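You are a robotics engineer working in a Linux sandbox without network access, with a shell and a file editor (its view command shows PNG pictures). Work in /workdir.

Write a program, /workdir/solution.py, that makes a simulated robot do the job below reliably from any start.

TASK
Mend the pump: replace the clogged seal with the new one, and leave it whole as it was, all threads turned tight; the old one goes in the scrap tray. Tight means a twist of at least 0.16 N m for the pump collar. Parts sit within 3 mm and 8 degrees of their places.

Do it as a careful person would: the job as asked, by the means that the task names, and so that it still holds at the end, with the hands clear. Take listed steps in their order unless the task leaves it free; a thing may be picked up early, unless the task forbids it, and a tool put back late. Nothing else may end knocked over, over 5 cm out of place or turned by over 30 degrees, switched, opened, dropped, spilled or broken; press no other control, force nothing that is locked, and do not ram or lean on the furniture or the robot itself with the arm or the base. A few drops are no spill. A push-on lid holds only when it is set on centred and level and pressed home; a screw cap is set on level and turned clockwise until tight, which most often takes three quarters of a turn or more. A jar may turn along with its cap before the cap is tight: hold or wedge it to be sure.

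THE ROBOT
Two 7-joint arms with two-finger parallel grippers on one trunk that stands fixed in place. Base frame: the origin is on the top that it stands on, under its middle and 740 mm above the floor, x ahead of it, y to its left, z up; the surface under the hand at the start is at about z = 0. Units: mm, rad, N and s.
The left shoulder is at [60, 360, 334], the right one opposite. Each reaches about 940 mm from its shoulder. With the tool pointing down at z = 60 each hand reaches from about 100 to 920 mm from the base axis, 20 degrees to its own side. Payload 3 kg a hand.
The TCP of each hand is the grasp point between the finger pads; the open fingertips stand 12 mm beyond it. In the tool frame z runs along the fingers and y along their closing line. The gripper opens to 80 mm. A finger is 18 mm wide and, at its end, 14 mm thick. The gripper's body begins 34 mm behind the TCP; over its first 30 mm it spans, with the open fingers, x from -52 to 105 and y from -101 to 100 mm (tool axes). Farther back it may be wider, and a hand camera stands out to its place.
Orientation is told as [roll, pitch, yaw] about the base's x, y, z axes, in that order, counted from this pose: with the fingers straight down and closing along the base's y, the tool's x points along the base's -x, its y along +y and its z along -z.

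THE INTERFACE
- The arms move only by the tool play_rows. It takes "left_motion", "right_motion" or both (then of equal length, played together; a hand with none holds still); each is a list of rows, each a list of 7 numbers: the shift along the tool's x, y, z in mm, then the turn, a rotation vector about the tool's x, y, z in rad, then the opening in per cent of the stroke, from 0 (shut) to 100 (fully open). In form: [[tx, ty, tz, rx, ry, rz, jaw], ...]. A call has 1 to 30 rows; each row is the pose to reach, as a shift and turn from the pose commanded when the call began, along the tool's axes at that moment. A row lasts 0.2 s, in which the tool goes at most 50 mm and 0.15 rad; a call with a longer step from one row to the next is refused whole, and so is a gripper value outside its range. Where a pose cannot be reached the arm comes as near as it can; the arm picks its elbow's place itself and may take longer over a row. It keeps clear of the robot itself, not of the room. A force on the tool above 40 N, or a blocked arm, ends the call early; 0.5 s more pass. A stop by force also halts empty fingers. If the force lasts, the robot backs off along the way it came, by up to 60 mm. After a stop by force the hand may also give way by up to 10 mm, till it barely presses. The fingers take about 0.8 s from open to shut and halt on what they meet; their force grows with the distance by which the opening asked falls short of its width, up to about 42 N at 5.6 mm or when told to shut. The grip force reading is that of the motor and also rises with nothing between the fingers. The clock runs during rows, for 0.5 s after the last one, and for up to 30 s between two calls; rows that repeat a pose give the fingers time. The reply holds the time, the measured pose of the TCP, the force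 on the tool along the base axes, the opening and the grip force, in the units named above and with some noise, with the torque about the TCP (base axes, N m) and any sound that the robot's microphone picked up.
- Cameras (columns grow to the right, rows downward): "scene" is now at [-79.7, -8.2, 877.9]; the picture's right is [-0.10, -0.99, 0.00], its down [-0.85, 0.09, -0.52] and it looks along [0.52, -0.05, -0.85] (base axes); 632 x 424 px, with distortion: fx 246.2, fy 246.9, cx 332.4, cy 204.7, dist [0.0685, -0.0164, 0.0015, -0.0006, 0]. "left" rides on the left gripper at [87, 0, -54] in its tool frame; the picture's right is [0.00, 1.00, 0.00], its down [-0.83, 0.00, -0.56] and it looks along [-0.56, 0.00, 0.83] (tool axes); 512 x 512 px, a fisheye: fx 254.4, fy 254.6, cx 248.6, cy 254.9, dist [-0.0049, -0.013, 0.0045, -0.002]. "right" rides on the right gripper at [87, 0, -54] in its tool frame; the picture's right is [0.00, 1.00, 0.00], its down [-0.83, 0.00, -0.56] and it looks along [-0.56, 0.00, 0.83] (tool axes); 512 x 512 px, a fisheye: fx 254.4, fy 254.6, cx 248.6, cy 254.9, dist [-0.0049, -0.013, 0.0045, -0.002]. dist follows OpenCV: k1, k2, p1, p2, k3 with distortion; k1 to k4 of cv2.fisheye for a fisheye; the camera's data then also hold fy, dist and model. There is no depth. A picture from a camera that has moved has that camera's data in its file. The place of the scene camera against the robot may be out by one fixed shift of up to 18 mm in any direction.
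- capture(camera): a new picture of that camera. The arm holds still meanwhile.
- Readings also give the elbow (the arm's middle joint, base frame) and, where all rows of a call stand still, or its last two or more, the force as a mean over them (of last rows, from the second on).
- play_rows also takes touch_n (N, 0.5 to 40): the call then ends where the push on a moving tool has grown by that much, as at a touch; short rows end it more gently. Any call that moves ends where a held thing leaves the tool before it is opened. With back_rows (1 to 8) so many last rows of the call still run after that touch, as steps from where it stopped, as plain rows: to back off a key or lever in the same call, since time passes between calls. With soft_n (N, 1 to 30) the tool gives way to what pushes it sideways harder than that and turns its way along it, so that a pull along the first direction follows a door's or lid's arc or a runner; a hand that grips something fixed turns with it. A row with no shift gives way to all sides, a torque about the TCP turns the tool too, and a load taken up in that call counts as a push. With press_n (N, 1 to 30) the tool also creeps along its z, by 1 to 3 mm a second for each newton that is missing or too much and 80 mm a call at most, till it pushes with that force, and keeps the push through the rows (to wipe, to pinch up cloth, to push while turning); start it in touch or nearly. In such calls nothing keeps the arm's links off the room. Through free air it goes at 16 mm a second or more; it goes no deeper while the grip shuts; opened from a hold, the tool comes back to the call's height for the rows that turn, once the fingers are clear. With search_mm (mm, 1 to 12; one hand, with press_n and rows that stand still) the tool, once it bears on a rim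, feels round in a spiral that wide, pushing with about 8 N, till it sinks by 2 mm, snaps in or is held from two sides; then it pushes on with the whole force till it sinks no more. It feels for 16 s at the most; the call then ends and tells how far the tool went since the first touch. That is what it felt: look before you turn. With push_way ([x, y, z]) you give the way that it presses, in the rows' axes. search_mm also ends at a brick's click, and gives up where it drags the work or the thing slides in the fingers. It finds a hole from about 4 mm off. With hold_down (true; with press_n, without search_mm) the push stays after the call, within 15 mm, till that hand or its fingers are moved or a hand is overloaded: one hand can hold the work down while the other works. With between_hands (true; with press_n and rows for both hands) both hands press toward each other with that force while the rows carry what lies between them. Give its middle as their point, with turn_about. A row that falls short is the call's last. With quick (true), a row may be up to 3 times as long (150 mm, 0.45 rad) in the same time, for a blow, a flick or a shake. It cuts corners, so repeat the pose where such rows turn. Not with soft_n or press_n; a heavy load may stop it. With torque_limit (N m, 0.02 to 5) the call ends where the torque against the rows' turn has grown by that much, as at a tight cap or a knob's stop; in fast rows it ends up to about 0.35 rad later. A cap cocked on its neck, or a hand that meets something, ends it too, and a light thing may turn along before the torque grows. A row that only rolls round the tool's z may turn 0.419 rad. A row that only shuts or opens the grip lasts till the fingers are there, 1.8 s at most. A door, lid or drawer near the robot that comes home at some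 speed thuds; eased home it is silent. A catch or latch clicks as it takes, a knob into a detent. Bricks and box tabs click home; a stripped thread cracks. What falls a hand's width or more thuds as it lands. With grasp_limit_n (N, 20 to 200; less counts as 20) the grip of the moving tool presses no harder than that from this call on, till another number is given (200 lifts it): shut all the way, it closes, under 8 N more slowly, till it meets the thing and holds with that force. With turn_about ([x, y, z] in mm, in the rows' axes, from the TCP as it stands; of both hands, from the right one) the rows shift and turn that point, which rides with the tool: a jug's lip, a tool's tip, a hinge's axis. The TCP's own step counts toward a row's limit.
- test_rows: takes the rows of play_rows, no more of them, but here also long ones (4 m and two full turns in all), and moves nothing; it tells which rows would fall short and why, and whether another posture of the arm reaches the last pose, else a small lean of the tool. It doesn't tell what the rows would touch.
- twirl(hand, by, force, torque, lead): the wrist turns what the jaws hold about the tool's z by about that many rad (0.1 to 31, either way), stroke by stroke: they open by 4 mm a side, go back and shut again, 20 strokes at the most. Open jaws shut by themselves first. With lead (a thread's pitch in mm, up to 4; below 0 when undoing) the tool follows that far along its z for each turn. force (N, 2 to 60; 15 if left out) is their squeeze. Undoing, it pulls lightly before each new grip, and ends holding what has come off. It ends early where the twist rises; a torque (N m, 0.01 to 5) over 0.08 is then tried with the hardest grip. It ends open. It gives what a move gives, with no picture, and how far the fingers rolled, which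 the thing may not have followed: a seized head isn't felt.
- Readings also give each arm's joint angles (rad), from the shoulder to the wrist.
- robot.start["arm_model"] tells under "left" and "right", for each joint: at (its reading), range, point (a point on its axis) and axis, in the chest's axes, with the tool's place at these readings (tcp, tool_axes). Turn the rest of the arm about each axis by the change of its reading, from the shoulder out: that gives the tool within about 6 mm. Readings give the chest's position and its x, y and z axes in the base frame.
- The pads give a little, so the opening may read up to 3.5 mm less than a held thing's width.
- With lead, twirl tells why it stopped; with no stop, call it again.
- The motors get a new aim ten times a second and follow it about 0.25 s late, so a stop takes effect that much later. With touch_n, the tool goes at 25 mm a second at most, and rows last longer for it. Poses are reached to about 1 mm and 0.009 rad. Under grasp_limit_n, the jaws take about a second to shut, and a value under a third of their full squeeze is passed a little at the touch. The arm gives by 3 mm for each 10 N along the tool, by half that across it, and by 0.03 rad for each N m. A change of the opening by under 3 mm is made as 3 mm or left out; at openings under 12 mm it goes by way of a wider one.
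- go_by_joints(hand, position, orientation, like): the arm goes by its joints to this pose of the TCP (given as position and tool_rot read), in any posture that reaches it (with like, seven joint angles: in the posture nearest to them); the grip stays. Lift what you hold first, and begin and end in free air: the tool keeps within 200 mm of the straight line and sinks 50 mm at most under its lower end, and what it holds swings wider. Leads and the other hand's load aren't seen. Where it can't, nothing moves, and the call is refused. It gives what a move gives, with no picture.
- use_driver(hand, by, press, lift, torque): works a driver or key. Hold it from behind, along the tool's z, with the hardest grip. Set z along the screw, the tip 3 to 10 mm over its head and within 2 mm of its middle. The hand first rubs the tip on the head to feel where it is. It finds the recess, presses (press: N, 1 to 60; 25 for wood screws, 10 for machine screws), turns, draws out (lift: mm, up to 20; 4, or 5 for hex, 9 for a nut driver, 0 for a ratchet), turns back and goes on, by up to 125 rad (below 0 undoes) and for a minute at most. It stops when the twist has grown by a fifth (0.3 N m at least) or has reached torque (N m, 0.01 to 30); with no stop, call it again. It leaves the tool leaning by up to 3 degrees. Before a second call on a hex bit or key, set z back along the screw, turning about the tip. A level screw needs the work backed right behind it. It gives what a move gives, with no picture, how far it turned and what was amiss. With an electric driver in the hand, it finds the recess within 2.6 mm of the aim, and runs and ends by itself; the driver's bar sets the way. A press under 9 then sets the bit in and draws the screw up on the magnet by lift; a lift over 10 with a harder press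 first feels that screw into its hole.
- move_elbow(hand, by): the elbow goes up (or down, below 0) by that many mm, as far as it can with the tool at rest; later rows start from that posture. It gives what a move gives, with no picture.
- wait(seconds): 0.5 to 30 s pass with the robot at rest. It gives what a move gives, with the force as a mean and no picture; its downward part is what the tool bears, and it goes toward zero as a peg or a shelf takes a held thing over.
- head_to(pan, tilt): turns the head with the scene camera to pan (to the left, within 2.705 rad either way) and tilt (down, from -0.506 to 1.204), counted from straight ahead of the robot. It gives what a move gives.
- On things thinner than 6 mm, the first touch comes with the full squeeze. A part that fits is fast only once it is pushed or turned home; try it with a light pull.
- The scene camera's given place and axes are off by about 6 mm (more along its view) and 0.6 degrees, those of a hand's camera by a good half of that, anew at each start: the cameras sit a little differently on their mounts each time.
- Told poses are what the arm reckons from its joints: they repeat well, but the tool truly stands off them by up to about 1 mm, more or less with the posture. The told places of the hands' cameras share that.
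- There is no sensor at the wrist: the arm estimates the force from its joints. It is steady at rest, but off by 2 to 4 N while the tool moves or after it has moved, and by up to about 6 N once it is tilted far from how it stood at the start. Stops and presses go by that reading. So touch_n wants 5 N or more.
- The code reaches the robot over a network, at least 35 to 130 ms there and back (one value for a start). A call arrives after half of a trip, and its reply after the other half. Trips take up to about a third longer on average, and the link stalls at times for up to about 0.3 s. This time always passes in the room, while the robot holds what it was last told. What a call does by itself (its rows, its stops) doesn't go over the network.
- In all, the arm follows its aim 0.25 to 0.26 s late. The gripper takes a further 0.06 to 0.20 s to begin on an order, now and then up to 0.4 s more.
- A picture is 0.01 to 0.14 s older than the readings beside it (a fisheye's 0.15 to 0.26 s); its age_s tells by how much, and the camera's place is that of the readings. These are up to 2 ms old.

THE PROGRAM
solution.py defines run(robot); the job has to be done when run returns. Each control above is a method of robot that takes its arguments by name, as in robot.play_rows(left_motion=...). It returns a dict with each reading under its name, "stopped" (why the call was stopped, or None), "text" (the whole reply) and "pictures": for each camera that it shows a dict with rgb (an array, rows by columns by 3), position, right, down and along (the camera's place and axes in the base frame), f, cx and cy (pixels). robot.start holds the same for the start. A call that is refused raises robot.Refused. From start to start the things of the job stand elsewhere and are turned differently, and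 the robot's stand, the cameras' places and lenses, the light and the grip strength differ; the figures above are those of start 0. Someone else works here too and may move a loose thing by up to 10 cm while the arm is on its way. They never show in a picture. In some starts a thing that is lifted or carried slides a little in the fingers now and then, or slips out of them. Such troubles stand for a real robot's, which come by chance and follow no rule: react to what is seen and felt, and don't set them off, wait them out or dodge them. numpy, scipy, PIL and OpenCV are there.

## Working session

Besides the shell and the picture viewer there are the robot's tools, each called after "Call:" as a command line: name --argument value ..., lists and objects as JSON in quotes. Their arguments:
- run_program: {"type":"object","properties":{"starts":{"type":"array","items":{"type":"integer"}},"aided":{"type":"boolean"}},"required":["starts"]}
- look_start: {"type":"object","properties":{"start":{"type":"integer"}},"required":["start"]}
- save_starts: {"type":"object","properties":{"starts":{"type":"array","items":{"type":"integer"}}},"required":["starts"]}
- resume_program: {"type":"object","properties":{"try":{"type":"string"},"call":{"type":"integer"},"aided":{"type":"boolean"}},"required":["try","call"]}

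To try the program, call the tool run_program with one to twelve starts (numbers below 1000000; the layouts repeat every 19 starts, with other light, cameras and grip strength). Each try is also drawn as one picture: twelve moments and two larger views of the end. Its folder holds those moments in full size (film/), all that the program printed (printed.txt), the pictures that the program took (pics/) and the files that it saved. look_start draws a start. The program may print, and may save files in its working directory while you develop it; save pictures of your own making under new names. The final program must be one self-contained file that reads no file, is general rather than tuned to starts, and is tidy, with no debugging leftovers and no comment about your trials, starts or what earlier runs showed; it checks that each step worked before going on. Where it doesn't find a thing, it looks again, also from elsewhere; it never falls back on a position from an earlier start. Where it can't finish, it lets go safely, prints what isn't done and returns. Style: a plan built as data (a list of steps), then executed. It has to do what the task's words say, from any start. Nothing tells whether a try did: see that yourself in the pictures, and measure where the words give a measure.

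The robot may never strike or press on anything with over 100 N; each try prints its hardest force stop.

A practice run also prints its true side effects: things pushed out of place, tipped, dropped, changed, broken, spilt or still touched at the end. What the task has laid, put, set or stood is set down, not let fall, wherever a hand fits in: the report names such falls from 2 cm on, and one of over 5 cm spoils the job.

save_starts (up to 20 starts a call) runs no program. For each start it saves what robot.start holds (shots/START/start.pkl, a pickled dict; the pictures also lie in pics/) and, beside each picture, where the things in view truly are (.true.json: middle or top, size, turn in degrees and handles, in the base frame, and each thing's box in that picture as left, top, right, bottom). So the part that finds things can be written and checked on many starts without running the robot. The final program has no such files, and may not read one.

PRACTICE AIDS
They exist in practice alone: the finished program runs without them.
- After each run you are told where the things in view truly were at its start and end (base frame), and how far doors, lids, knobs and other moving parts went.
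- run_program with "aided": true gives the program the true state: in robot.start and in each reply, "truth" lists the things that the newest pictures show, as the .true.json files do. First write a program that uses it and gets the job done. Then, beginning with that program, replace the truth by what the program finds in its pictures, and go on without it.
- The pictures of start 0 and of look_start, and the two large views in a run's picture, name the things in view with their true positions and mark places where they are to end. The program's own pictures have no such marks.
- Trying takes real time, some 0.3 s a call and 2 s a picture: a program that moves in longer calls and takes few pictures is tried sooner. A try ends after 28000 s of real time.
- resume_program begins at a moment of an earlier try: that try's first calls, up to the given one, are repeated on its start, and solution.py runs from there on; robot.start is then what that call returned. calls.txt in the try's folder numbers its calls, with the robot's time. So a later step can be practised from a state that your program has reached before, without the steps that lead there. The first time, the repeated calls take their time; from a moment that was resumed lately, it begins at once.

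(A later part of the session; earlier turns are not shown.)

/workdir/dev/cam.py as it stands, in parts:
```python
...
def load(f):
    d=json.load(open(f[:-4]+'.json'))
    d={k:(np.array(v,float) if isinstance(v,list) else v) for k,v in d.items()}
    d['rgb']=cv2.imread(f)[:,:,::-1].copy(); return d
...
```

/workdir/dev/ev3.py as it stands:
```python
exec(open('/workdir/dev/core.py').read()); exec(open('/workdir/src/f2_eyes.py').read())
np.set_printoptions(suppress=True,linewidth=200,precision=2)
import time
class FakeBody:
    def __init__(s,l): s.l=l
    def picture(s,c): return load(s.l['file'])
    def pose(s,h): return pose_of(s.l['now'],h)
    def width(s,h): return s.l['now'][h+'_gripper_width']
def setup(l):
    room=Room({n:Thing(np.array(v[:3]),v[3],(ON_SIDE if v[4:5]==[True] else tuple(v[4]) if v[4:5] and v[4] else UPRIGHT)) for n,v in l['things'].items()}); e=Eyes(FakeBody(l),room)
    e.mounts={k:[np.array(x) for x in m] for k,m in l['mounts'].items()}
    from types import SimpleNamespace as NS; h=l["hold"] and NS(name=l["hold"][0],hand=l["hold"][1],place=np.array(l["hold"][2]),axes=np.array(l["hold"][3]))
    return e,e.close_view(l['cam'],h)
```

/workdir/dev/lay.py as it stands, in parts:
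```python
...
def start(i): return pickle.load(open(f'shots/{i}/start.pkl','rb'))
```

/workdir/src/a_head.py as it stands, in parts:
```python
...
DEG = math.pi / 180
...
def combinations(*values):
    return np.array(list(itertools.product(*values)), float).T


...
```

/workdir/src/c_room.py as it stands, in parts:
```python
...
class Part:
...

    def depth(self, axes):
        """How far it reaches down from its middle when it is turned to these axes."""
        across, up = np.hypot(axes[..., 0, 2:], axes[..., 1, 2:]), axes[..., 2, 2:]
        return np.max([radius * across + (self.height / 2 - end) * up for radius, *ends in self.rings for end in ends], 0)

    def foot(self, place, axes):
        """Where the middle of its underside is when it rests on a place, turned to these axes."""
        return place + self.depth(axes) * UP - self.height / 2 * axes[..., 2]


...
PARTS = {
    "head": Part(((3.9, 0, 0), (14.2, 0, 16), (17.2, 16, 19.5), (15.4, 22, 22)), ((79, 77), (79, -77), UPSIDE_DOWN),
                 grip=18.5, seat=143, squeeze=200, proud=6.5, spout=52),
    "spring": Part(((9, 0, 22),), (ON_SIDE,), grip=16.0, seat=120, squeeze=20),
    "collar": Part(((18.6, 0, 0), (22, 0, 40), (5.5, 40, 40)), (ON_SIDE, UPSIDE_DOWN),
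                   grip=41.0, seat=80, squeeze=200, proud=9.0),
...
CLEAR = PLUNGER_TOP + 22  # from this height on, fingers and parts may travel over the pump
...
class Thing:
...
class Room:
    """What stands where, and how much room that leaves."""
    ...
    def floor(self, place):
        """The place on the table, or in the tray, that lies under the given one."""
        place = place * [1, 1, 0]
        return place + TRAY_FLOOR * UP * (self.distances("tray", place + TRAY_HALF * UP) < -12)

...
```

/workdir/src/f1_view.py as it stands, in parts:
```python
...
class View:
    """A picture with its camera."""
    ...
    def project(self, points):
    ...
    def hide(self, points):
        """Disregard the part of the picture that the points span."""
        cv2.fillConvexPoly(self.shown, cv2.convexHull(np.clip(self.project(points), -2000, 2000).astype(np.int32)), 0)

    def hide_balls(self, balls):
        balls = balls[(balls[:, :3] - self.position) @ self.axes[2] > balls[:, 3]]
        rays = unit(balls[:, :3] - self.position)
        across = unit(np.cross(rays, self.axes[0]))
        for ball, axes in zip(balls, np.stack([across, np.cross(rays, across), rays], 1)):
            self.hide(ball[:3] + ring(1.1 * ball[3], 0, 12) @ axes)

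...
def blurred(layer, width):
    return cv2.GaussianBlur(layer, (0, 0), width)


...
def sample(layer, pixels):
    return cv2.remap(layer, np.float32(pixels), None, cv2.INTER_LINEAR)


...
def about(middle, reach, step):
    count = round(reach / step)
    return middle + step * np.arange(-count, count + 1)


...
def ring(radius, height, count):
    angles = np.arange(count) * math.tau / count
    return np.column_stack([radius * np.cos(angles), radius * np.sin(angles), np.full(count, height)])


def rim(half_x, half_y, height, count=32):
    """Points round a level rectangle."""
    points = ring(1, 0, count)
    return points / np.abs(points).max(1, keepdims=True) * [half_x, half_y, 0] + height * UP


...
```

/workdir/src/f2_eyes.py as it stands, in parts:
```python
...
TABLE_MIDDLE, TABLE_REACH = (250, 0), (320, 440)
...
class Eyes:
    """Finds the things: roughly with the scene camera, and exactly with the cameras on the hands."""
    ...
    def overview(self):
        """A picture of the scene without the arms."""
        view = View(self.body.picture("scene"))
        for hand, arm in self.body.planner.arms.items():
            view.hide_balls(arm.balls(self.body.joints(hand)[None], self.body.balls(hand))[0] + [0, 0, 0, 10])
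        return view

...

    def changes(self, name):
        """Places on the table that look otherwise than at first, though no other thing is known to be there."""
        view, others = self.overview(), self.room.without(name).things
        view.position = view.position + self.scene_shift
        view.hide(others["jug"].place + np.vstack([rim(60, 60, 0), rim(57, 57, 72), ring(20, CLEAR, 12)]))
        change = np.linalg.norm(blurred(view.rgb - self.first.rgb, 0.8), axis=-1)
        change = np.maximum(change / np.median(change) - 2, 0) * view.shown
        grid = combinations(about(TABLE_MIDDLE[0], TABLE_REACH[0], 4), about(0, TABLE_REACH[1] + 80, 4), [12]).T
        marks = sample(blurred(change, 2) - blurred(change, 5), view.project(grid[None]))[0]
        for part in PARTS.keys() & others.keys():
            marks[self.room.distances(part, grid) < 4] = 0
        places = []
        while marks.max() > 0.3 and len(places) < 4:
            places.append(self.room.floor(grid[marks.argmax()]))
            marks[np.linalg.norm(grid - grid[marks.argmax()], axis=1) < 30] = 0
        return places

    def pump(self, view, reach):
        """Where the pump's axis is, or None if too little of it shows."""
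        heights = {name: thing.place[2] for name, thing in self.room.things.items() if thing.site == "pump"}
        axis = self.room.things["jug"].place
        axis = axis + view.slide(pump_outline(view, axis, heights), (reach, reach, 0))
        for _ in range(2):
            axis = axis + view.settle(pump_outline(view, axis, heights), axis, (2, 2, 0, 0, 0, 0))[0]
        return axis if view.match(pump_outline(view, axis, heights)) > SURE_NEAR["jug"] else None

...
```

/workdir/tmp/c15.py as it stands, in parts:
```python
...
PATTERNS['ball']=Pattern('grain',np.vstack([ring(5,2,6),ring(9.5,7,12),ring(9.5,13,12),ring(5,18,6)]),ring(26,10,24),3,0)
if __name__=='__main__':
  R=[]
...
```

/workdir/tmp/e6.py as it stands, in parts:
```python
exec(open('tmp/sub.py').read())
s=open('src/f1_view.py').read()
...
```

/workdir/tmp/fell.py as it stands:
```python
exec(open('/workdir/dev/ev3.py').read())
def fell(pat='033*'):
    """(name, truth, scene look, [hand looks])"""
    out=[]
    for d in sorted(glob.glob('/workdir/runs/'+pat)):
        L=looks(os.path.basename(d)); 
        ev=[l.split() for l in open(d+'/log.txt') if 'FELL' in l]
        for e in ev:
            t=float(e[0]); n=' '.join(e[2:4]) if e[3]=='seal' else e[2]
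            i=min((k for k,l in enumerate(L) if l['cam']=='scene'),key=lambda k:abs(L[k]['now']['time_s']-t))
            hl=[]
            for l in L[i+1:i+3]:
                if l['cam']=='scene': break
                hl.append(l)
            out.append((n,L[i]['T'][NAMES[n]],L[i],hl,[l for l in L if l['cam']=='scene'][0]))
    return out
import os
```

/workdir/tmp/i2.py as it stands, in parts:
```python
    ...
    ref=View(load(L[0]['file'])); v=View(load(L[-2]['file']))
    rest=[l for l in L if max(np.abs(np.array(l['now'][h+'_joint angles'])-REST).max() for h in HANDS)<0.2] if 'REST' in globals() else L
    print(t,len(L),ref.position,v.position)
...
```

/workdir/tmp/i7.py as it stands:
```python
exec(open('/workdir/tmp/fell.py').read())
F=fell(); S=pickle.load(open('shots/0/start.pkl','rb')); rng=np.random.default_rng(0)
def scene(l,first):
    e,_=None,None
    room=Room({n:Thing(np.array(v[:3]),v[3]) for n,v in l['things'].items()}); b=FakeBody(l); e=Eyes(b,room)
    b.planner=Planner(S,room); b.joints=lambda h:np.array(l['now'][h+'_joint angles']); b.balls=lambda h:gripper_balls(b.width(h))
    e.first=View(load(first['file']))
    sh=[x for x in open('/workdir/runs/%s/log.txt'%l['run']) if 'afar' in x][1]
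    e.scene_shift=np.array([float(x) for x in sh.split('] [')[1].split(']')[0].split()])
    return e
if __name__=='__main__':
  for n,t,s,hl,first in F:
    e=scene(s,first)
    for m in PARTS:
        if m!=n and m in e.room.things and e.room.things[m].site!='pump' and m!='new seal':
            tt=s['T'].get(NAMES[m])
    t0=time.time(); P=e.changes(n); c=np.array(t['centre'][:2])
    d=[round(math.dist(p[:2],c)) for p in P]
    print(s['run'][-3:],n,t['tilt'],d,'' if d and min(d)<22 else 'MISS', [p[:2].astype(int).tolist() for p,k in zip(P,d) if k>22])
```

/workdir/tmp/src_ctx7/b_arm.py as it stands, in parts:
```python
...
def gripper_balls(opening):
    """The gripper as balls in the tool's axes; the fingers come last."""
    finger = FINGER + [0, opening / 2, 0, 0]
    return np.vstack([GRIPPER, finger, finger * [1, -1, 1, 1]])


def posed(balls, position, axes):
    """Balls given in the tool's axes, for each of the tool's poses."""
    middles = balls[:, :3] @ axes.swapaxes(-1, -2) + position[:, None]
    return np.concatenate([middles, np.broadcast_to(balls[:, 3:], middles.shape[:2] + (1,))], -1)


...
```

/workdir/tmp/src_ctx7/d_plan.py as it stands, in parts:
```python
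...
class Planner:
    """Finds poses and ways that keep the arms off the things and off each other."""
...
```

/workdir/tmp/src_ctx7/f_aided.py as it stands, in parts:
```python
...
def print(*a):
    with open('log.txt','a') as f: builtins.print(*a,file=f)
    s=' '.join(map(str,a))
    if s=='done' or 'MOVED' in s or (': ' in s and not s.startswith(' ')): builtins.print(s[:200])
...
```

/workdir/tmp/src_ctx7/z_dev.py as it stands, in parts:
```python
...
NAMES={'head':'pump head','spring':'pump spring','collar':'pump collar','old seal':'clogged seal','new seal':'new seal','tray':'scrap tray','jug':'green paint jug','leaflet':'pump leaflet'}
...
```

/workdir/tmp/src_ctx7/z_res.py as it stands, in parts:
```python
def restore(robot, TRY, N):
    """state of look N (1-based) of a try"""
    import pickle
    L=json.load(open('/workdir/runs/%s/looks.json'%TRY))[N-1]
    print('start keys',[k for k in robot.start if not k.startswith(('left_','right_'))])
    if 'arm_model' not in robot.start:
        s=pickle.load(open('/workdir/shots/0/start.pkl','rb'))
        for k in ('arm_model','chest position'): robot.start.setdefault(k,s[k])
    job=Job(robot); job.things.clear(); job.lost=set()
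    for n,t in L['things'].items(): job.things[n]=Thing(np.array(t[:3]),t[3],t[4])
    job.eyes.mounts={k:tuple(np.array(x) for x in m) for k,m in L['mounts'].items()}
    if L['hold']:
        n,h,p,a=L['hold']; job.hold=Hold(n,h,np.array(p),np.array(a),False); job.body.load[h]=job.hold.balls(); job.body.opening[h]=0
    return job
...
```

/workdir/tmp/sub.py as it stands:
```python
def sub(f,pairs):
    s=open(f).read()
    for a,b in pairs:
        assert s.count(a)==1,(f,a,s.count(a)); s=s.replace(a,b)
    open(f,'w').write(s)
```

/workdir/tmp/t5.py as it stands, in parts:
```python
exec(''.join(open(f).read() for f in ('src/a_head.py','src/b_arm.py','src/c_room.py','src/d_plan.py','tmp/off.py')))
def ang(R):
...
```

```bash
cd /workdir; export OMP_NUM_THREADS=1; python3 - <<'E'
exec(open('tmp/sub.py').read())
sub('src/f2_eyes.py',[("about(TABLE_MIDDLE[0], TABLE_REACH[0], 4), about(0, TABLE_REACH[1] + 80, 4), [12]","about(TABLE_MIDDLE[0], TABLE_REACH[0], 5), about(0, TABLE_REACH[1] + 80, 5), [12]")])
E
time python3 tmp/i7.py
```

```text
320 head 180 [24, 16, 255, 25]  [[220, -85], [85, 145], [200, -110]]
320 spring 0 [4, 132, 132, 103]  [[220, -100], [170, -85], [220, -70]]
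320 collar 0 [12, 23, 107, 135]  [[310, -20], [220, -100], [170, -85]]
320 old seal 0 [4, 139, 95, 73]  [[320, -20], [220, -100], [170, -85]]
320 new seal 0 [5, 459, 407, 494]  [[110, -30], [320, -20], [220, -100]]
321 head 0 [15, 45, 21, 270]  [[225, -35], [25, 95]]
321 spring 90 [4, 39, 62, 216]  [[245, -35], [285, 0], [30, 95]]
321 collar 0 [15, 17, 295, 261]  [[245, -35], [205, -5]]
321 old seal 180 [6, 87, 383, 102]  [[245, -35], [220, 275], [205, -5]]
321 new seal 180 [6, 58, 95, 80]  [[135, -50], [175, -100], [245, -35]]
322 head 0 [23, 17, 27, 23]  [[145, 60], [95, 60], [120, 80]]
322 spring 90 [2, 193, 150, 152]  [[95, 55], [135, 35], [145, 75]]
322 collar 0 [11, 28, 22, 315]  [[275, 335], [270, 0]]
322 old seal 180 [2, 425, 92, 207]  [[280, 335], [270, 0], [95, 55]]
322 new seal 180 [374, 2, 31, 86]  [[275, 340], [120, 0], [95, 55]]
323 head 0 [28, 6, 32, 398]  [[355, -170], [305, -200], [35, 90]]
323 spring 0 [149, 0, 159, 250]  [[350, -160], [315, -200], [40, 90]]
323 collar 0 [15, 21, 355, 385]  [[350, -160], [315, -200]]
323 old seal 90 [1, 494, 126, 116]  [[265, 200], [350, -160], [315, -200]]
323 new seal 0 [2, 54, 298, 181]  [[140, -55], [265, 200], [350, -160]]
324 head 0 [21, 13, 31, 429]  [[345, -180], [295, 270]]
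324 spring 180 [232, 3, 197, 198]  [[380, -175], [345, -175], [340, -140]]
324 collar 90 [10, 24, 202, 214]  [[455, -380], [380, -175], [345, -175]]
324 old seal 50 [4, 406, 219, 353]  [[460, -385], [380, -175], [430, -340]]
324 new seal 180 [6, 143, 191, 131]  [[460, -385], [210, -165], [380, -175]]
325 head 79 [2, 33, 29, 33]  [[370, -370], [405, -405], [390, -345]]
325 spring 0 [9, 670, 701, 711]  [[375, -365], [385, -395], [415, -400]]
325 collar 0 [6, 30, 679, 60]  [[385, 330], [375, -365], [300, 315]]
325 old seal 180 [2, 235, 229, 640]  [[385, 335], [390, 305], [375, -370]]
325 new seal 180 [5, 585, 260, 555]  [[385, 335], [250, -30], [390, 305]]
326 head 79 [33, 10, 23]  [[445, -280], [490, -255]]
326 spring 0 [6, 74, 101]  [[445, -280], [485, -250]]
326 collar 0 [25, 18, 116, 19]  [[425, -405], [440, -275]]
326 old seal 180 [4, 59, 145, 99]  [[430, -410], [440, -275], [390, -410]]
326 new seal 0 [3, 47, 475, 378]  [[160, -60], [430, -410], [440, -275]]
327 head 79 [18, 25, 43, 36]  [[325, -180], [315, -150], [285, -160]]
327 spring 0 [4, 121, 108, 137]  [[325, -175], [280, -180], [280, -210]]
327 collar 180 [25, 6, 122, 167]  [[470, -170], [325, -175], [280, -180]]
327 old seal 180 [202, 1, 173, 192]  [[475, -170], [325, -175], [280, -180]]
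327 new seal 0 [363, 4, 77, 229]  [[475, -170], [120, 25], [325, -175]]
328 head 0 [11, 24, 33, 508]  [[390, -295], [340, -270], [95, 145]]
328 spring 0 [4, 567, 612, 571]  [[355, -260], [395, -300], [385, -260]]
328 collar 180 [354, 232, 267, 18]  [[300, 305], [355, -260], [395, -300]]
328 old seal 180 [7, 508, 96, 114]  [[300, 305], [355, -260], [395, -300]]
328 new seal 180 [4, 46, 301, 298]  [[185, -10], [440, -190], [300, 305]]
329 head 180 [9, 26, 36, 592]  [[390, -275], [340, -310], [40, 200]]
329 spring 90 [2, 172, 126, 516]  [[360, -315], [390, -275], [35, 200]]
329 collar 90 [29, 9, 26, 226]  [[260, -55], [230, -70], [430, -155]]
329 old seal 180 [3, 131, 151, 120]  [[265, -55], [430, -155], [235, -75]]
329 new seal 90 [245, 313, 8, 220]  [[265, -55], [145, -10], [430, -155]]
330 head 79 [16, 16, 26, 34]  [[420, -395], [410, -335]]
330 spring 0 [5, 116, 157, 103]  [[390, -360], [420, -395], [415, -340]]
330 collar 0 [8, 27, 731, 26]  [[295, 390], [395, -350], [265, 395]]
330 old seal 0 [15, 777, 103, 144]  [[295, 395], [390, -360], [390, -255]]
330 new seal 0 [156, 6, 754, 484]  [[295, 395], [510, -370], [180, -20]]
331 head 180 [28, 14, 26, 48]  [[175, 145], [195, 170], [205, 140]]
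331 spring 90 [7, 100, 103, 67]  [[175, 145], [145, 185], [180, 195]]
331 collar 0 [7, 25, 93, 128]  [[325, 170], [245, 235], [175, 145]]
331 old seal 0 [4, 304, 364, 295]  [[330, 175], [245, 235], [175, 145]]
331 new seal 0 [342, 2, 83, 373]  [[330, 175], [240, -75], [245, 235]]
real	0m3.885s
user	0m3.657s
sys	0m0.172s
```

```bash
cd /workdir; export OMP_NUM_THREADS=1; cat tmp/i6.py | head -40; python3 - <<'E'
exec(open('/workdir/tmp/fell.py').read())
F=fell()
for n,t,s,hl,first in F[:3]: print(n,t, s['things'])
E
```

```text
import pickle,numpy as np,collections
np.set_printoptions(precision=2,suppress=True,linewidth=200)
D=pickle.load(open('tmp/cls.pkl','rb'))
def ev(name,f):
    M=collections.defaultdict(list)
    for run,n,t,rec,_ in D:
        s=np.array([f(*r[1:5]) for r in rec]); ok=np.array([r[0][0]==t['tilt'] for r in rec])
        M[(n[-4:],t['tilt'])].append(s[ok].max()/s[~ok].max())
    print(name,' | '.join('%s%d %.2f %.2f'%(k[0],k[1],min(m),np.median(m)) for k,m in M.items()))
for al in (0,.5,.75,1): ev('N^%.2f'%al,lambda sc,a,ln,px: sc*len(a)**al)
for lam in (0,.1,.2): ev('px %.2f'%lam,lambda sc,a,ln,px: ((a-lam)*ln).sum())
ev('pos',lambda sc,a,ln,px: np.maximum(a,0).sum())
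ev('sq',lambda sc,a,ln,px: (np.maximum(a,0)**2).sum())
ev('sqpx',lambda sc,a,ln,px: (np.maximum(a,0)**2*ln).sum())
head {'name': 'pump head', 'centre': [196.0, -85.0, 11.0], 'size': [34.0, 69.0, 22.0], 'yaw': 88.0, 'tilt': 180, 'foot_top_z': [0.0, 22.0]} {'panel': [619.8152408935869, 149.70455787663207, 0.0, 0.0, False], 'tray': [146.30612359464644, -148.48546097076454, 0.0, -0.331480820870137, False], 'new seal': [109.63071616295802, -29.364381157582294, 0.0, -5.008461235403024e-07, False], 'jug': [170.13373351946217, 149.68706498860018, 0.0, -0.0039902884311188, False], 'leaflet': [457.4314460352389, 80.22831064978196, 0.0, -0.009134383355051593, False], 'plunger': [170.13373351946217, 149.68706498860018, 0.0, 3.118412485347234, False], 'old seal': [170.13373351946217, 149.68706498860018, 101.0, 3.137602365158674, False], 'collar': [170.13373351946217, 149.68706498860018, 80.0, 3.137602365158674, False], 'spring': [170.13373351946217, 149.68706498860018, 120.0, 3.137602365158674, False], 'head': [254.53872063136768, -14.976558167805623, 0.0, 0.348411663661705, False]}
spring {'name': 'pump spring', 'centre': [231.0, 32.0, 11.0], 'size': [18.0, 18.0, 22.0], 'yaw': -30.0, 'tilt': 0, 'foot_top_z': [0.0, 22.0]} {'panel': [619.8152408935869, 149.70455787663207, 0.0, 0.0, False], 'tray': [146.30612359464644, -148.48546097076454, 0.0, -0.331480820870137, False], 'new seal': [109.63071616295802, -29.364381157582294, 0.0, -5.008461235403024e-07, False], 'jug': [169.97353210751965, 149.4305177436197, 0.0, -0.0039902884311188, False], 'leaflet': [457.4314460352389, 80.22831064978196, 0.0, -0.009134383355051593, False], 'plunger': [169.97353210751965, 149.4305177436197, 0.0, 3.118412485347234, False], 'old seal': [169.97353210751965, 149.4305177436197, 101.0, 3.137602365158674, False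], 'collar': [169.97353210751965, 149.4305177436197, 80.0, 3.137602365158674, False], 'head': [196.0, -85.0, 0.0, 0.0, False], 'spring': [236.90043453447, 20.501212387969545, 0.0, -2.094586819663598, False]}
collar {'name': 'pump collar', 'centre': [287.0, -17.0, 20.0], 'size': [43.0, 43.0, 40.0], 'yaw': -125.0, 'tilt': 0, 'foot_top_z': [0.0, 40.0]} {'panel': [619.8152408935869, 149.70455787663207, 0.0, 0.0, False], 'tray': [146.30612359464644, -148.48546097076454, 0.0, -0.331480820870137, False], 'new seal': [109.63071616295802, -29.364381157582294, 0.0, -5.008461235403024e-07, False], 'jug': [169.4853568961126, 149.2084001492406, 0.0, -0.0039902884311188, False], 'leaflet': [457.4314460352389, 80.22831064978196, 0.0, -0.009134383355051593, False], 'plunger': [169.4853568961126, 149.2084001492406, 0.0, 3.118412485347234, False], 'old seal': [169.4853568961126, 149.2084001492406, 101.0, 3.137602365158674, False], 'head': [196.0, -85.0, 0.0, 0.0, False], 'spring': [231.0, 32.0, 0.0, 0.0, False], 'collar': [270.1336428705161, -11.992623816528463, 0.0, 1.4014060785352944, False]}
```

```bash
cd /workdir; export OMP_NUM_THREADS=1; python3 - <<'E'
exec(open('tmp/sub.py').read())
sub('src/c_room.py',[('''    def depth(self, axes):''','''    def balls(self, foot, axes):
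        """The part as balls, with the middle of its underside at foot."""
        balls = [(0, 0, self.height / 2, math.hypot(self.radius, self.height / 2))]
        if self.spout:
            balls += [(self.spout - back, 0, self.grip, 9) for back in (20, 6)]
        return posed(np.array(balls, float), foot[None], axes[None])[0]

    def depth(self, axes):''')])
s=open('src/f2_eyes.py').read()
a=s.index('    def changes(self, name):'); b=s.index('    def pump(self')
s=s[:a]+'''    def changes(self):
        """Places on the table that look otherwise than at first, though nothing is known to be there."""
        view, things = self.overview(), self.room.things
        view.position = view.position + self.scene_shift
        view.hide(things["jug"].place + np.vstack([rim(60, 60, 0), rim(57, 57, 72), ring(20, CLEAR, 12)]))
        for name in PARTS.keys() & things.keys():
            part, axes = PARTS[name], things[name].axes
            view.hide_balls(part.balls(part.foot(things[name].place, axes), axes) + [0, 0, 0, 4])
        change = np.linalg.norm(blurred(view.rgb - self.first.rgb, 0.8), axis=-1)
        change = np.maximum(change / np.median(change) - 2, 0) * view.shown
        grid = combinations(about(TABLE_MIDDLE[0], TABLE_REACH[0], 5), about(0, TABLE_REACH[1] + 80, 5), [12]).T
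        marks = np.maximum(sample(blurred(change, 2) - blurred(change, 5), view.project(grid[None]))[0], 0)
        places = []
        while marks.max() > 0.3 and len(places) < 5:
            near = np.linalg.norm(grid - grid[marks.argmax()], axis=1) < 50
            places.append(self.room.floor(np.average(grid[near], 0, marks[near])))
            marks[near] = 0
        return places

'''+s[b:]
open('src/f2_eyes.py','w').write(s)
E
cat > tmp/i7.py <<'E'
import os
exec(open('/workdir/tmp/fell.py').read())
F=fell(); S=pickle.load(open('shots/0/start.pkl','rb')); rng=np.random.default_rng(0)
def true_thing(n,t):
    c=np.array([*t['centre'][:2],0.]); yaw=(t['yaw']-90)*DEG
    if n=='head' and t['tilt'] in (0,180): c[:2]-=17.5*np.array([math.cos(yaw),math.sin(yaw)])*(1 if t['tilt']==0 else 1)
    return Thing(c,yaw)
def scene(l,first):
    room=Room({n:Thing(np.array(v[:3]),v[3]) for n,v in l['things'].items()}); b=FakeBody(l); e=Eyes(b,room)
    b.planner=Planner(S,room); b.joints=lambda h:np.array(l['now'][h+'_joint angles']); b.balls=lambda h:gripper_balls(b.width(h))
    e.first=View(load(first['file']))
    sh=[x for x in open('/workdir/runs/%s/log.txt'%l['run']) if 'afar' in x][1]
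    e.scene_shift=np.array([float(x) for x in sh.split('] [')[1].split(']')[0].split()])
    return e
if __name__=='__main__':
  for n,t,s,hl,first in F:
    e=scene(s,first)
    for m in PARTS:
        if m!=n and m in e.room.things and e.room.things[m].site!='pump' and NAMES[m] in s['T']:
            e.room.things[m]=true_thing(m,s['T'][NAMES[m]])
    del e.room.things[n]
    t0=time.time(); P=e.changes(); c=np.array(t['centre'][:2])
    d=[round(math.dist(p[:2],c)) for p in P]
    print(s['run'][-3:],n,t['tilt'],d,'' if d and min(d)<22 else 'MISS', [p[:2].astype(int).tolist() for p,k in zip(P,d) if k>22])
E
python3 tmp/i7.py
```

```text
320 head 180 [11, 30, 258, 126]  [[165, -87], [80, 145], [159, -205]]
320 spring 0 [4, 139, 188, 91, 246]  [[209, -105], [82, 145], [225, -58], [158, -203]]
320 collar 0 [6, 38, 120, 268, 227]  [[325, -17], [209, -108], [74, 146], [157, -203]]
320 old seal 0 [1, 71, 99, 194, 126]  [[251, -25], [207, -108], [73, 148], [298, -56]]
320 new seal 0 [7, 458, 416, 504, 330]  [[108, -29], [248, -25], [209, -108], [74, 147]]
321 head 0 [17, 265, 38, 143, 446]  [[30, 94], [295, 4], [281, 120], [-39, 300]]
321 spring 90 [3, 217, 59, 56, 135]  [[29, 94], [280, 11], [233, -57], [279, 119]]
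321 collar 0 [1, 258, 35, 287, 232]  [[266, 7], [220, 279], [214, -30], [28, 94]]
321 old seal 180 [7, 350, 133, 81, 262]  [[164, 241], [265, 6], [213, -27], [28, 94]]
321 new seal 180 [8, 64, 246, 97, 174]  [[130, -54], [164, 241], [266, 8], [28, 94]]
322 head 0 [13, 33]  [[89, 55]]
322 spring 90 [1, 173, 189, 119]  [[113, 43], [108, 83], [169, 45]]
322 collar 0 [8, 40, 300, 263, 321]  [[282, 344], [112, 51], [122, 87], [278, -5]]
322 old seal 180 [2, 193, 405, 217, 90]  [[109, 50], [217, 315], [117, 88], [277, -4]]
322 new seal 180 [11, 93, 330, 76, 120]  [[108, 71], [218, 310], [96, 42], [232, -97]]
323 head 0 [15, 31, 400]  [[306, -200], [32, 89]]
323 spring 0 [1, 256, 138, 142, 180]  [[32, 89], [308, -179], [357, -138], [355, -197]]
323 collar 0 [3, 36, 227, 363, 336]  [[272, 198], [34, 88], [308, -179], [357, -137]]
323 old seal 90 [4, 490, 519, 134, 444]  [[207, 174], [33, 88], [309, -178], [244, 140]]
323 new seal 0 [8, 60, 263, 231, 156]  [[135, -51], [207, 175], [33, 88], [309, -180]]
324 head 0 [11, 34, 428]  [[332, -138], [293, 268]]
324 spring 180 [1, 192, 261, 200]  [[336, -152], [405, -143], [349, -195]]
324 collar 90 [7, 43, 239, 328, 340]  [[471, -389], [338, -150], [164, -182], [132, -210]]
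324 old seal 50 [4, 170, 364, 357, 89]  [[336, -149], [454, -330], [399, -372], [161, -182]]
324 new seal 180 [6, 190, 147, 89, 103]  [[210, -166], [338, -153], [399, -370], [444, -326]]
325 head 79 [10, 555, 701, 380]  [[402, 179], [1, 199], [463, 0]]
325 spring 0 [4, 679, 645, 707, 597]  [[370, -374], [403, -335], [438, -392], [104, -266]]
325 collar 0 [9, 45, 688, 650, 718]  [[397, 338], [371, -373], [399, -335], [437, -399]]
325 old seal 180 [2, 640, 169, 215, 616]  [[370, -371], [331, 289], [383, 273], [400, -334]]
325 new seal 180 [3, 260, 523, 122, 553]  [[247, -32], [372, 272], [370, -370], [319, 298]]
326 head 79 [26, 25] MISS [[452, -278], [497, -258]]
326 spring 0 [3, 71, 97]  [[442, -277], [481, -241]]
326 collar 0 [7, 26, 112]  [[388, -368], [441, -278]]
326 old seal 180 [5, 141, 112, 106, 134]  [[441, -277], [377, -404], [405, -345], [367, -356]]
326 new seal 0 [15, 53, 381, 444, 406]  [[156, -65], [441, -278], [377, -404], [400, -346]]
327 head 79 [11, 42, 668]  [[323, -154], [-34, 385]]
327 spring 0 [2, 94, 118, 156]  [[306, -154], [274, -192], [293, -226]]
327 collar 180 [12, 25, 139, 173, 165]  [[422, -154], [307, -154], [277, -199], [294, -228]]
327 old seal 180 [0, 158, 220, 140, 205]  [[307, -154], [512, -162], [427, -127], [429, -197]]
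327 new seal 0 [4, 76, 203, 397, 325]  [[117, 23], [306, -154], [512, -162], [425, -190]]
328 head 0 [6, 45, 513, 343, 581]  [[410, -301], [89, 147], [27, -279], [-15, 152]]
328 spring 0 [5, 610, 557, 248, 271]  [[374, -300], [384, -245], [89, 147], [550, 259]]
328 collar 180 [21, 363, 270, 214, 211]  [[90, 150], [373, -301], [386, -246], [208, 46]]
328 old seal 180 [5, 471, 116, 359, 363]  [[89, 148], [372, -294], [299, 149], [64, -270]]
328 new seal 180 [7, 54, 186, 354, 308]  [[177, -13], [88, 146], [373, -302], [383, -244]]
329 head 180 [5, 590]  [[38, 197]]
329 spring 90 [4, 166, 146, 512]  [[354, -306], [337, -275], [37, 197]]
329 collar 90 [11, 22, 289, 151, 254]  [[354, -306], [109, -129], [337, -275]]
329 old seal 180 [5, 143, 142, 181, 107]  [[206, -63], [354, -307], [109, -130], [337, -275]]
329 new seal 90 [311, 8, 241, 92, 230]  [[143, -12], [207, -65], [355, -306], [109, -130]]
330 head 79 [7, 39]  [[434, -403]]
330 spring 0 [6, 95, 165, 123, 370]  [[406, -334], [427, -401], [376, -368], [408, 123]]
330 collar 0 [9, 43, 718, 788, 631]  [[305, 402], [406, -334], [425, -402], [366, -253]]
330 old seal 0 [12, 754, 91, 718, 83]  [[245, 355], [404, -334], [297, 334], [424, -402]]
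330 new seal 0 [6, 487, 758, 208, 718]  [[179, -22], [510, -373], [243, 356], [408, -334]]
331 head 180 [12, 28]  [[150, 192]]
331 spring 90 [4, 101, 54, 261, 80]  [[172, 145], [198, 187], [98, 0], [220, 141]]
331 collar 0 [8, 130, 43, 108, 106]  [[172, 145], [341, 178], [199, 195], [233, 242]]
331 old seal 0 [4, 295, 306, 251, 334]  [[173, 144], [265, 178], [283, 124], [198, 195]]
331 new seal 0 [3, 84, 277, 323, 277]  [[238, -72], [173, 145], [266, 178], [284, 124]]
```

```bash
cd /workdir; grep -l "left the tool" runs/*/log.txt | while read f; do echo "== $f"; grep -n -B4 -A4 "left the tool" $f | grep -v glance | cut -c1-190; done | head -190
```

```text
== runs/026_start116/log.txt
26- 127    lower right to 136.0: +0.8 [0.4, -0.6, 1.3]
27- 129    width 17.6
29- 132   station right [ 405.  -315.1   16.6] [-120.    0.    0.]
30: 142    | play_rows stopped in row 4 (right hand): the held thing left the tool; the commanded pose is now the measured one
31- 144    lower right to 16.6: +17.8 [-1.8, -0.7, 0.7]
32- 145 set the spring aside: the spring slipped out of the fingers
34- 148   station right [ 404.8 -315.1  120. ] [-150.    0.    0.]
--
101- 443    lower right to 16.0: -0.2 [-1.2, -1.7, 1.1]
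102- 445    width 17.0
104- 448   station right [169.1 100.4 135.8] [40.  0.  0.]
105: 450    | go_by_joints stopped (right hand): the held thing left the tool; the commanded pose is now the measured one
106: 450 put the spring back: the right arm was stopped on its way: stopped (right hand): the held thing left the tool; the commanded pose is now the measured one
108- 452   station right [ 415.2 -308.7  120. ] [-150.    0.    0.]
109- 458    see #39 right spring True [ 394.4 -326.3    0. ] shift [-20.8 -17.6   0. ] err [-0.6 -0.3  3. ] TILT 90  [0.79] 
== runs/026_start200/log.txt
24- 142   station left [169.8 -50.  136. ] [99.  0.  0.]
25- 147    see #11 left spring True [169.3 -49.5   0. ] shift [-0.5  0.5  0. ] err [-0.7  0.5  0. ] yaw 122.8 [0.53] 
26- 152    lower left to 136.0: +0.6 [-0.4, -0.9, 0.2]
27- 154    width 17.3
28: 156    | play_rows stopped in row 9 (left hand): the held thing left the tool; the commanded pose is now the measured one
29- 157 set the spring aside: the spring slipped out of the fingers
31- 162   station left [169.3 -49.5 136. ] [94.  0.  0.]
32- 164    see #13 left spring True [169.2 -49.    0. ] shift [-0.1  0.5  0. ] err [-0.8  1.   0. ] yaw 122.8 [0.49] 
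== runs/026_start208/log.txt
24- 127   station right [170.9 150.  136. ] [177.   0.   0.]
25- 132    see #11 right spring True [170.3 150.    0. ] shift [-0.6 -0.   0. ] err [ 0.3 -0.   0. ] yaw 140.3 [0.62] 
26- 137    lower right to 136.0: -0.6 [1.7, -0.5, 1.0]
27- 139    width 17.5
28: 140    | play_rows stopped in row 5 (right hand): the held thing left the tool; the commanded pose is now the measured one
29- 142 set the spring aside: the spring slipped out of the fingers
31- 148   station right [170.3 150.  136. ] [-173.    0.    0.]
32- 150    see #13 right spring True [170.5 149.7   0. ] shift [ 0.2 -0.3  0. ] err [ 0.5 -0.3  0. ] yaw 140.3 [0.7] 
== runs/027_start220/log.txt
95- 424   station right [271.   -0.4  16. ] [175.   0.   0.]
96- 434    see #35 right spring True [270.8  -0.4   0. ] shift [-0.2 -0.   0. ] err [ 0.8 -0.4  0. ]  [0.78] 
97- 439    lower right to 16.0: +0.1 [-1.5, -1.6, 0.9]
98- 441    width 17.0
99: 443    | play_rows stopped in row 7 (right hand): the held thing left the tool; the commanded pose is now the measured one
100- 444 put the spring back: the spring slipped out of the fingers
102- 446   station right [270.6  -0.1 120. ] [180.   0.   0.]
103- 449    see #37 right spring True [269.4  -1.4   0. ] shift [-1.1 -1.2  0. ] err [0.4 0.6 0. ]  [0.75] 
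== runs/028_start227/log.txt
24- 121   station right [170.6 149.4 136. ] [-61.   0.   0.]
25- 125    see #11 right spring True [170.8 149.8   0. ] shift [0.2 0.4 0. ] err [ 0.8 -0.2  0. ] yaw -109.7 [0.59] 
26- 130    lower right to 136.0: +0.4 [-0.8, 3.5, 2.2]
27- 131    width 17.6
28: 133    | play_rows stopped in row 9 (right hand): the held thing left the tool; the commanded pose is now the measured one
29- 134 set the spring aside: the spring slipped out of the fingers
31- 142   station right [170.8 149.8 136. ] [-86.   0.   0.]
32- 144    see #13 right spring True [170.1 150.    0. ] shift [-0.7  0.1  0. ] err [ 0.1 -0.   0. ] yaw -109.7 [0.51] 
== runs/028_start233/log.txt
11-  65    see #7 right head True [171.  150.7   0. ] shift [1.6 0.6 0. ] err [1.  0.7 0. ] yaw 179.3 [0.58] 
12-  71    lower right to 161.5: -0.4 [1.3, 0.2, 2.2]
13-  72    width 32.6
14-  80    lower left to 81.5: +7.8 [-0.5, 1.0, 2.8]
15:  90    | play_rows stopped in row 4 (right hand): the held thing left the tool; the commanded pose is now the measured one
16-  97    tug ('right', 'left', 22) False [170.3 150.7 196.4]
17- 113    tug ('right', 'left', 30) False [170.3 150.9 221.9]
18- 120    lower right to 161.5: +20.9 [0.7, 0.6, 2.9]
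19- 122 pull the head off: the head does not come off
--
108- 540   station right [ 375.5 -193.8   16. ] [20.  0.  0.]
109- 547    see #38 right spring True [ 374.8 -194.6    0. ] shift [-0.7 -0.9  0. ] err [0.8 0.4 0. ]  [0.73] 
110- 552    lower right to 16.0: +0.1 [1.2, -0.3, 2.1]
111- 553    width 17.0
112: 556    | play_rows stopped in row 7 (right hand): the held thing left the tool; the commanded pose is now the measured one
113- 557 put the spring back: the spring slipped out of the fingers
115- 559   station right [ 374.7 -195.2  120. ] [180.   0.   0.]
116- 567    see #40 right spring True [ 382.7 -215.8    0. ] shift [  8.  -20.6   0. ] err [-1.3  0.2  1. ] TILT 90  [0.7] 
== runs/029_start301/log.txt
26- 121    lower right to 136.0: +0.0 [-2.2, 0.3, 1.1]
27- 122    width 17.1
28- 125   station right [ 240. -270.   18.] [180. -52.   0.]
29- 130    | go_by_joints heard: thud
30: 130    | go_by_joints stopped (right hand): the held thing left the tool; the commanded pose is now the measured one
31: 130 topple: the right arm was stopped on its way: stopped (right hand): the held thing left the tool; the commanded pose is now the measured one
33- 143   station left [ 254.1 -251.7   16. ] [5. 0. 0.]
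34- 153    see #13 left spring False [ 254.1 -251.7    0. ] shift [0. 0. 0.] err [ -48.9 -288.7    3. ] TILT 90 LYING 10  [-0.96, 0.18, 0.06, 0.05] 
35- 153 topple: the spring is not where it was
== runs/030_start309/log.txt
59- 302    lower left to 16.0: -0.0 [2.1, 0.4, -0.2]
60- 304    width 16.6
62- 307   station left [171.  142.4 137. ] [100. -75.   0.]
63: 312    | go_by_joints stopped (left hand): the held thing left the tool; the commanded pose is now the measured one
64: 312 put the spring back: the left arm was stopped on its way: stopped (left hand): the held thing left the tool; the commanded pose is now the measured one
66- 314   station left [256.4 -35.3 120. ] [120.   0.   0.]
67- 318    see #27 left spring True [245.6 -11.6   0. ] shift [-10.8  23.7   0. ] err [-0.4 -0.6  2. ] TILT 90 LYING 5  [0.54] 
== runs/032_start116/log.txt
113- 497    width 32.6
115- 500   station right [170.4  99.8 161.1] [13. -0.  0.]
116- 502    | go_by_joints heard: thud
117: 502    | go_by_joints stopped (right hand): the held thing left the tool; the commanded pose is now the measured one
118: 502 press the head on: the right arm was stopped on its way: stopped (right hand): the held thing left the tool; the commanded pose is now the measured one
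120- 504   station right [228.7 262.8 120. ] [-15.   0.   0.]
121- 508    see #45 right head False [228.7 262.8   0. ] shift [0. 0. 0.] err [-102.8   -6.6   14. ] yaw -66.2 TILT 79 yaw -164.2 [0.11, 0.2, 0.18, 0.15] 
== runs/032_start218/log.txt
95- 515   station right [ 436.7 -300.1   16. ] [-45.   0.   0.]
96- 525    see #35 right spring True [ 434.4 -299.1    0. ] shift [-2.3  1.   0. ] err [-0.6  0.9  0. ]  [0.69] 
97- 530    lower right to 16.0: +0.4 [0.4, 0.2, 0.6]
98- 532    width 17.5
99: 534    | play_rows stopped in row 7 (right hand): the held thing left the tool; the commanded pose is now the measured one
100- 535 put the spring back: the spring slipped out of the fingers
102- 537   station right [ 434.3 -298.8  120. ] [-120.    0.    0.]
103- 541    see #37 right spring True [ 420.  -312.5    0. ] shift [-14.3 -13.7   0. ] err [1.  0.5 2. ] TILT 90 LYING 3  [0.55, 0.55, 0.55, 0.55] 
== runs/032_start313/log.txt
59- 323   station right [  4.3 100.5  20. ] [-50. -51.   0.]
60- 340    see #23 right new seal True [ 6.  99.9  0. ] shift [ 1.7 -0.7  0. ] err [1.  0.9 0. ]  [1.05] 
61- 344    lower right to 20.0: -0.3 [-2.6, 3.1, -0.2]
62- 346    width 24.5
63: 348    | play_rows stopped in row 7 (right hand): the held thing left the tool; the commanded pose is now the measured one
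64- 349 fit the new seal: the new seal slipped out of the fingers
66- 371   station left [  5.9 100.4 120. ] [45. 15.  0.]
67- 384    see #25 left new seal True [10.2 96.   0. ] shift [ 4.3 -4.4  0. ] err [0.2 1.  0. ]  [0.78] 
```

```bash
cd /workdir; export OMP_NUM_THREADS=1; grep -n "opening\b" src/[cdg]*.py | grep -v "body.opening\[" | cut -c1-170; ls runs/032_start313/pics | head -30; cat dev/looks.py
```

```text
src/c_room.py:26:    def opening(self):
src/d_plan.py:153:                             gripper_balls(part.opening), touch, [(rise, 0)])
src/d_plan.py:170:        balls = np.vstack([gripper_balls(part.opening), hold.balls()])
src/d_plan.py:209:        best, least, empty = None, np.inf, gripper_balls(part.opening)
src/d_plan.py:229:        balls, rise, step = gripper_balls(part.opening), CLEAR - part.seat, 0.25
src/d_plan.py:254:                                    gripper_balls(part.opening), PUMP, [(PLUNGER_PLAY, 0), (30, 0)], tries=1500)
src/d_plan.py:262:            gap = np.min([gaps(self.arms[hand].balls(upper[:, i], gripper_balls(opening)),
src/d_plan.py:264:                          for i, k, opening in ((0, 4, part.opening), (4, 4, part.opening), (2, 0, 34), (2, 2, 34), (4, 0, 34))], 0)
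src/d_plan.py:271:                        and self.route(puller.hand, REST, puller.path[-1], gripper_balls(part.opening), holder.path[-1])):
src/g_job.py:109:        body.jaws(hand, PARTS[name].opening)
src/g_job.py:134:            body.jaws(hand, part.opening)
src/g_job.py:158:        self.body.jaws(hold.hand, part.opening - 4)
src/g_job.py:294:        body.jaws(hand, PARTS["head"].opening)
src/g_job.py:360:            body.jaws(hand, part.opening - 6)
src/g_job.py:379:            body.jaws(hand, part.opening - 6)
000_left.json
000_left.png
000_right.json
000_right.png
000_scene.json
000_scene.png
012_left.json
012_left.png
014_right.json
014_right.png
018_scene.json
018_scene.png
020_scene.json
020_scene.png
028_right.json
028_right.png
035_scene.json
035_scene.png
052_right.json
052_right.png
090_scene.json
090_scene.png
101_right.json
101_right.png
104_scene.json
104_scene.png
112_right.json
112_right.png
119_scene.json
119_scene.png
import json,glob,os,numpy as np,cv2
from cam import load
def looks(pattern,kind=None):
    out=[]
    for d in sorted(glob.glob('/workdir/runs/'+pattern)):
        if not os.path.exists(d+'/looks.json'): continue
        L=json.load(open(d+'/looks.json')); F=[f for f in sorted(glob.glob(d+'/pics/*.png'),key=lambda f:int(os.path.basename(f).split('_')[0])) if not os.path.basename(f).startswith('000_')]
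        for l,f in zip(L,F):
            assert l['cam'] in f,(l['cam'],f)
            l['file']=f; l['run']=os.path.basename(d); l['T']={t['name']:dict(t,centre=t.get('centre') or t['top']) for t in l['truth']}
            if kind is None or l['what'][0] in kind: out.append(l)
    return out
```

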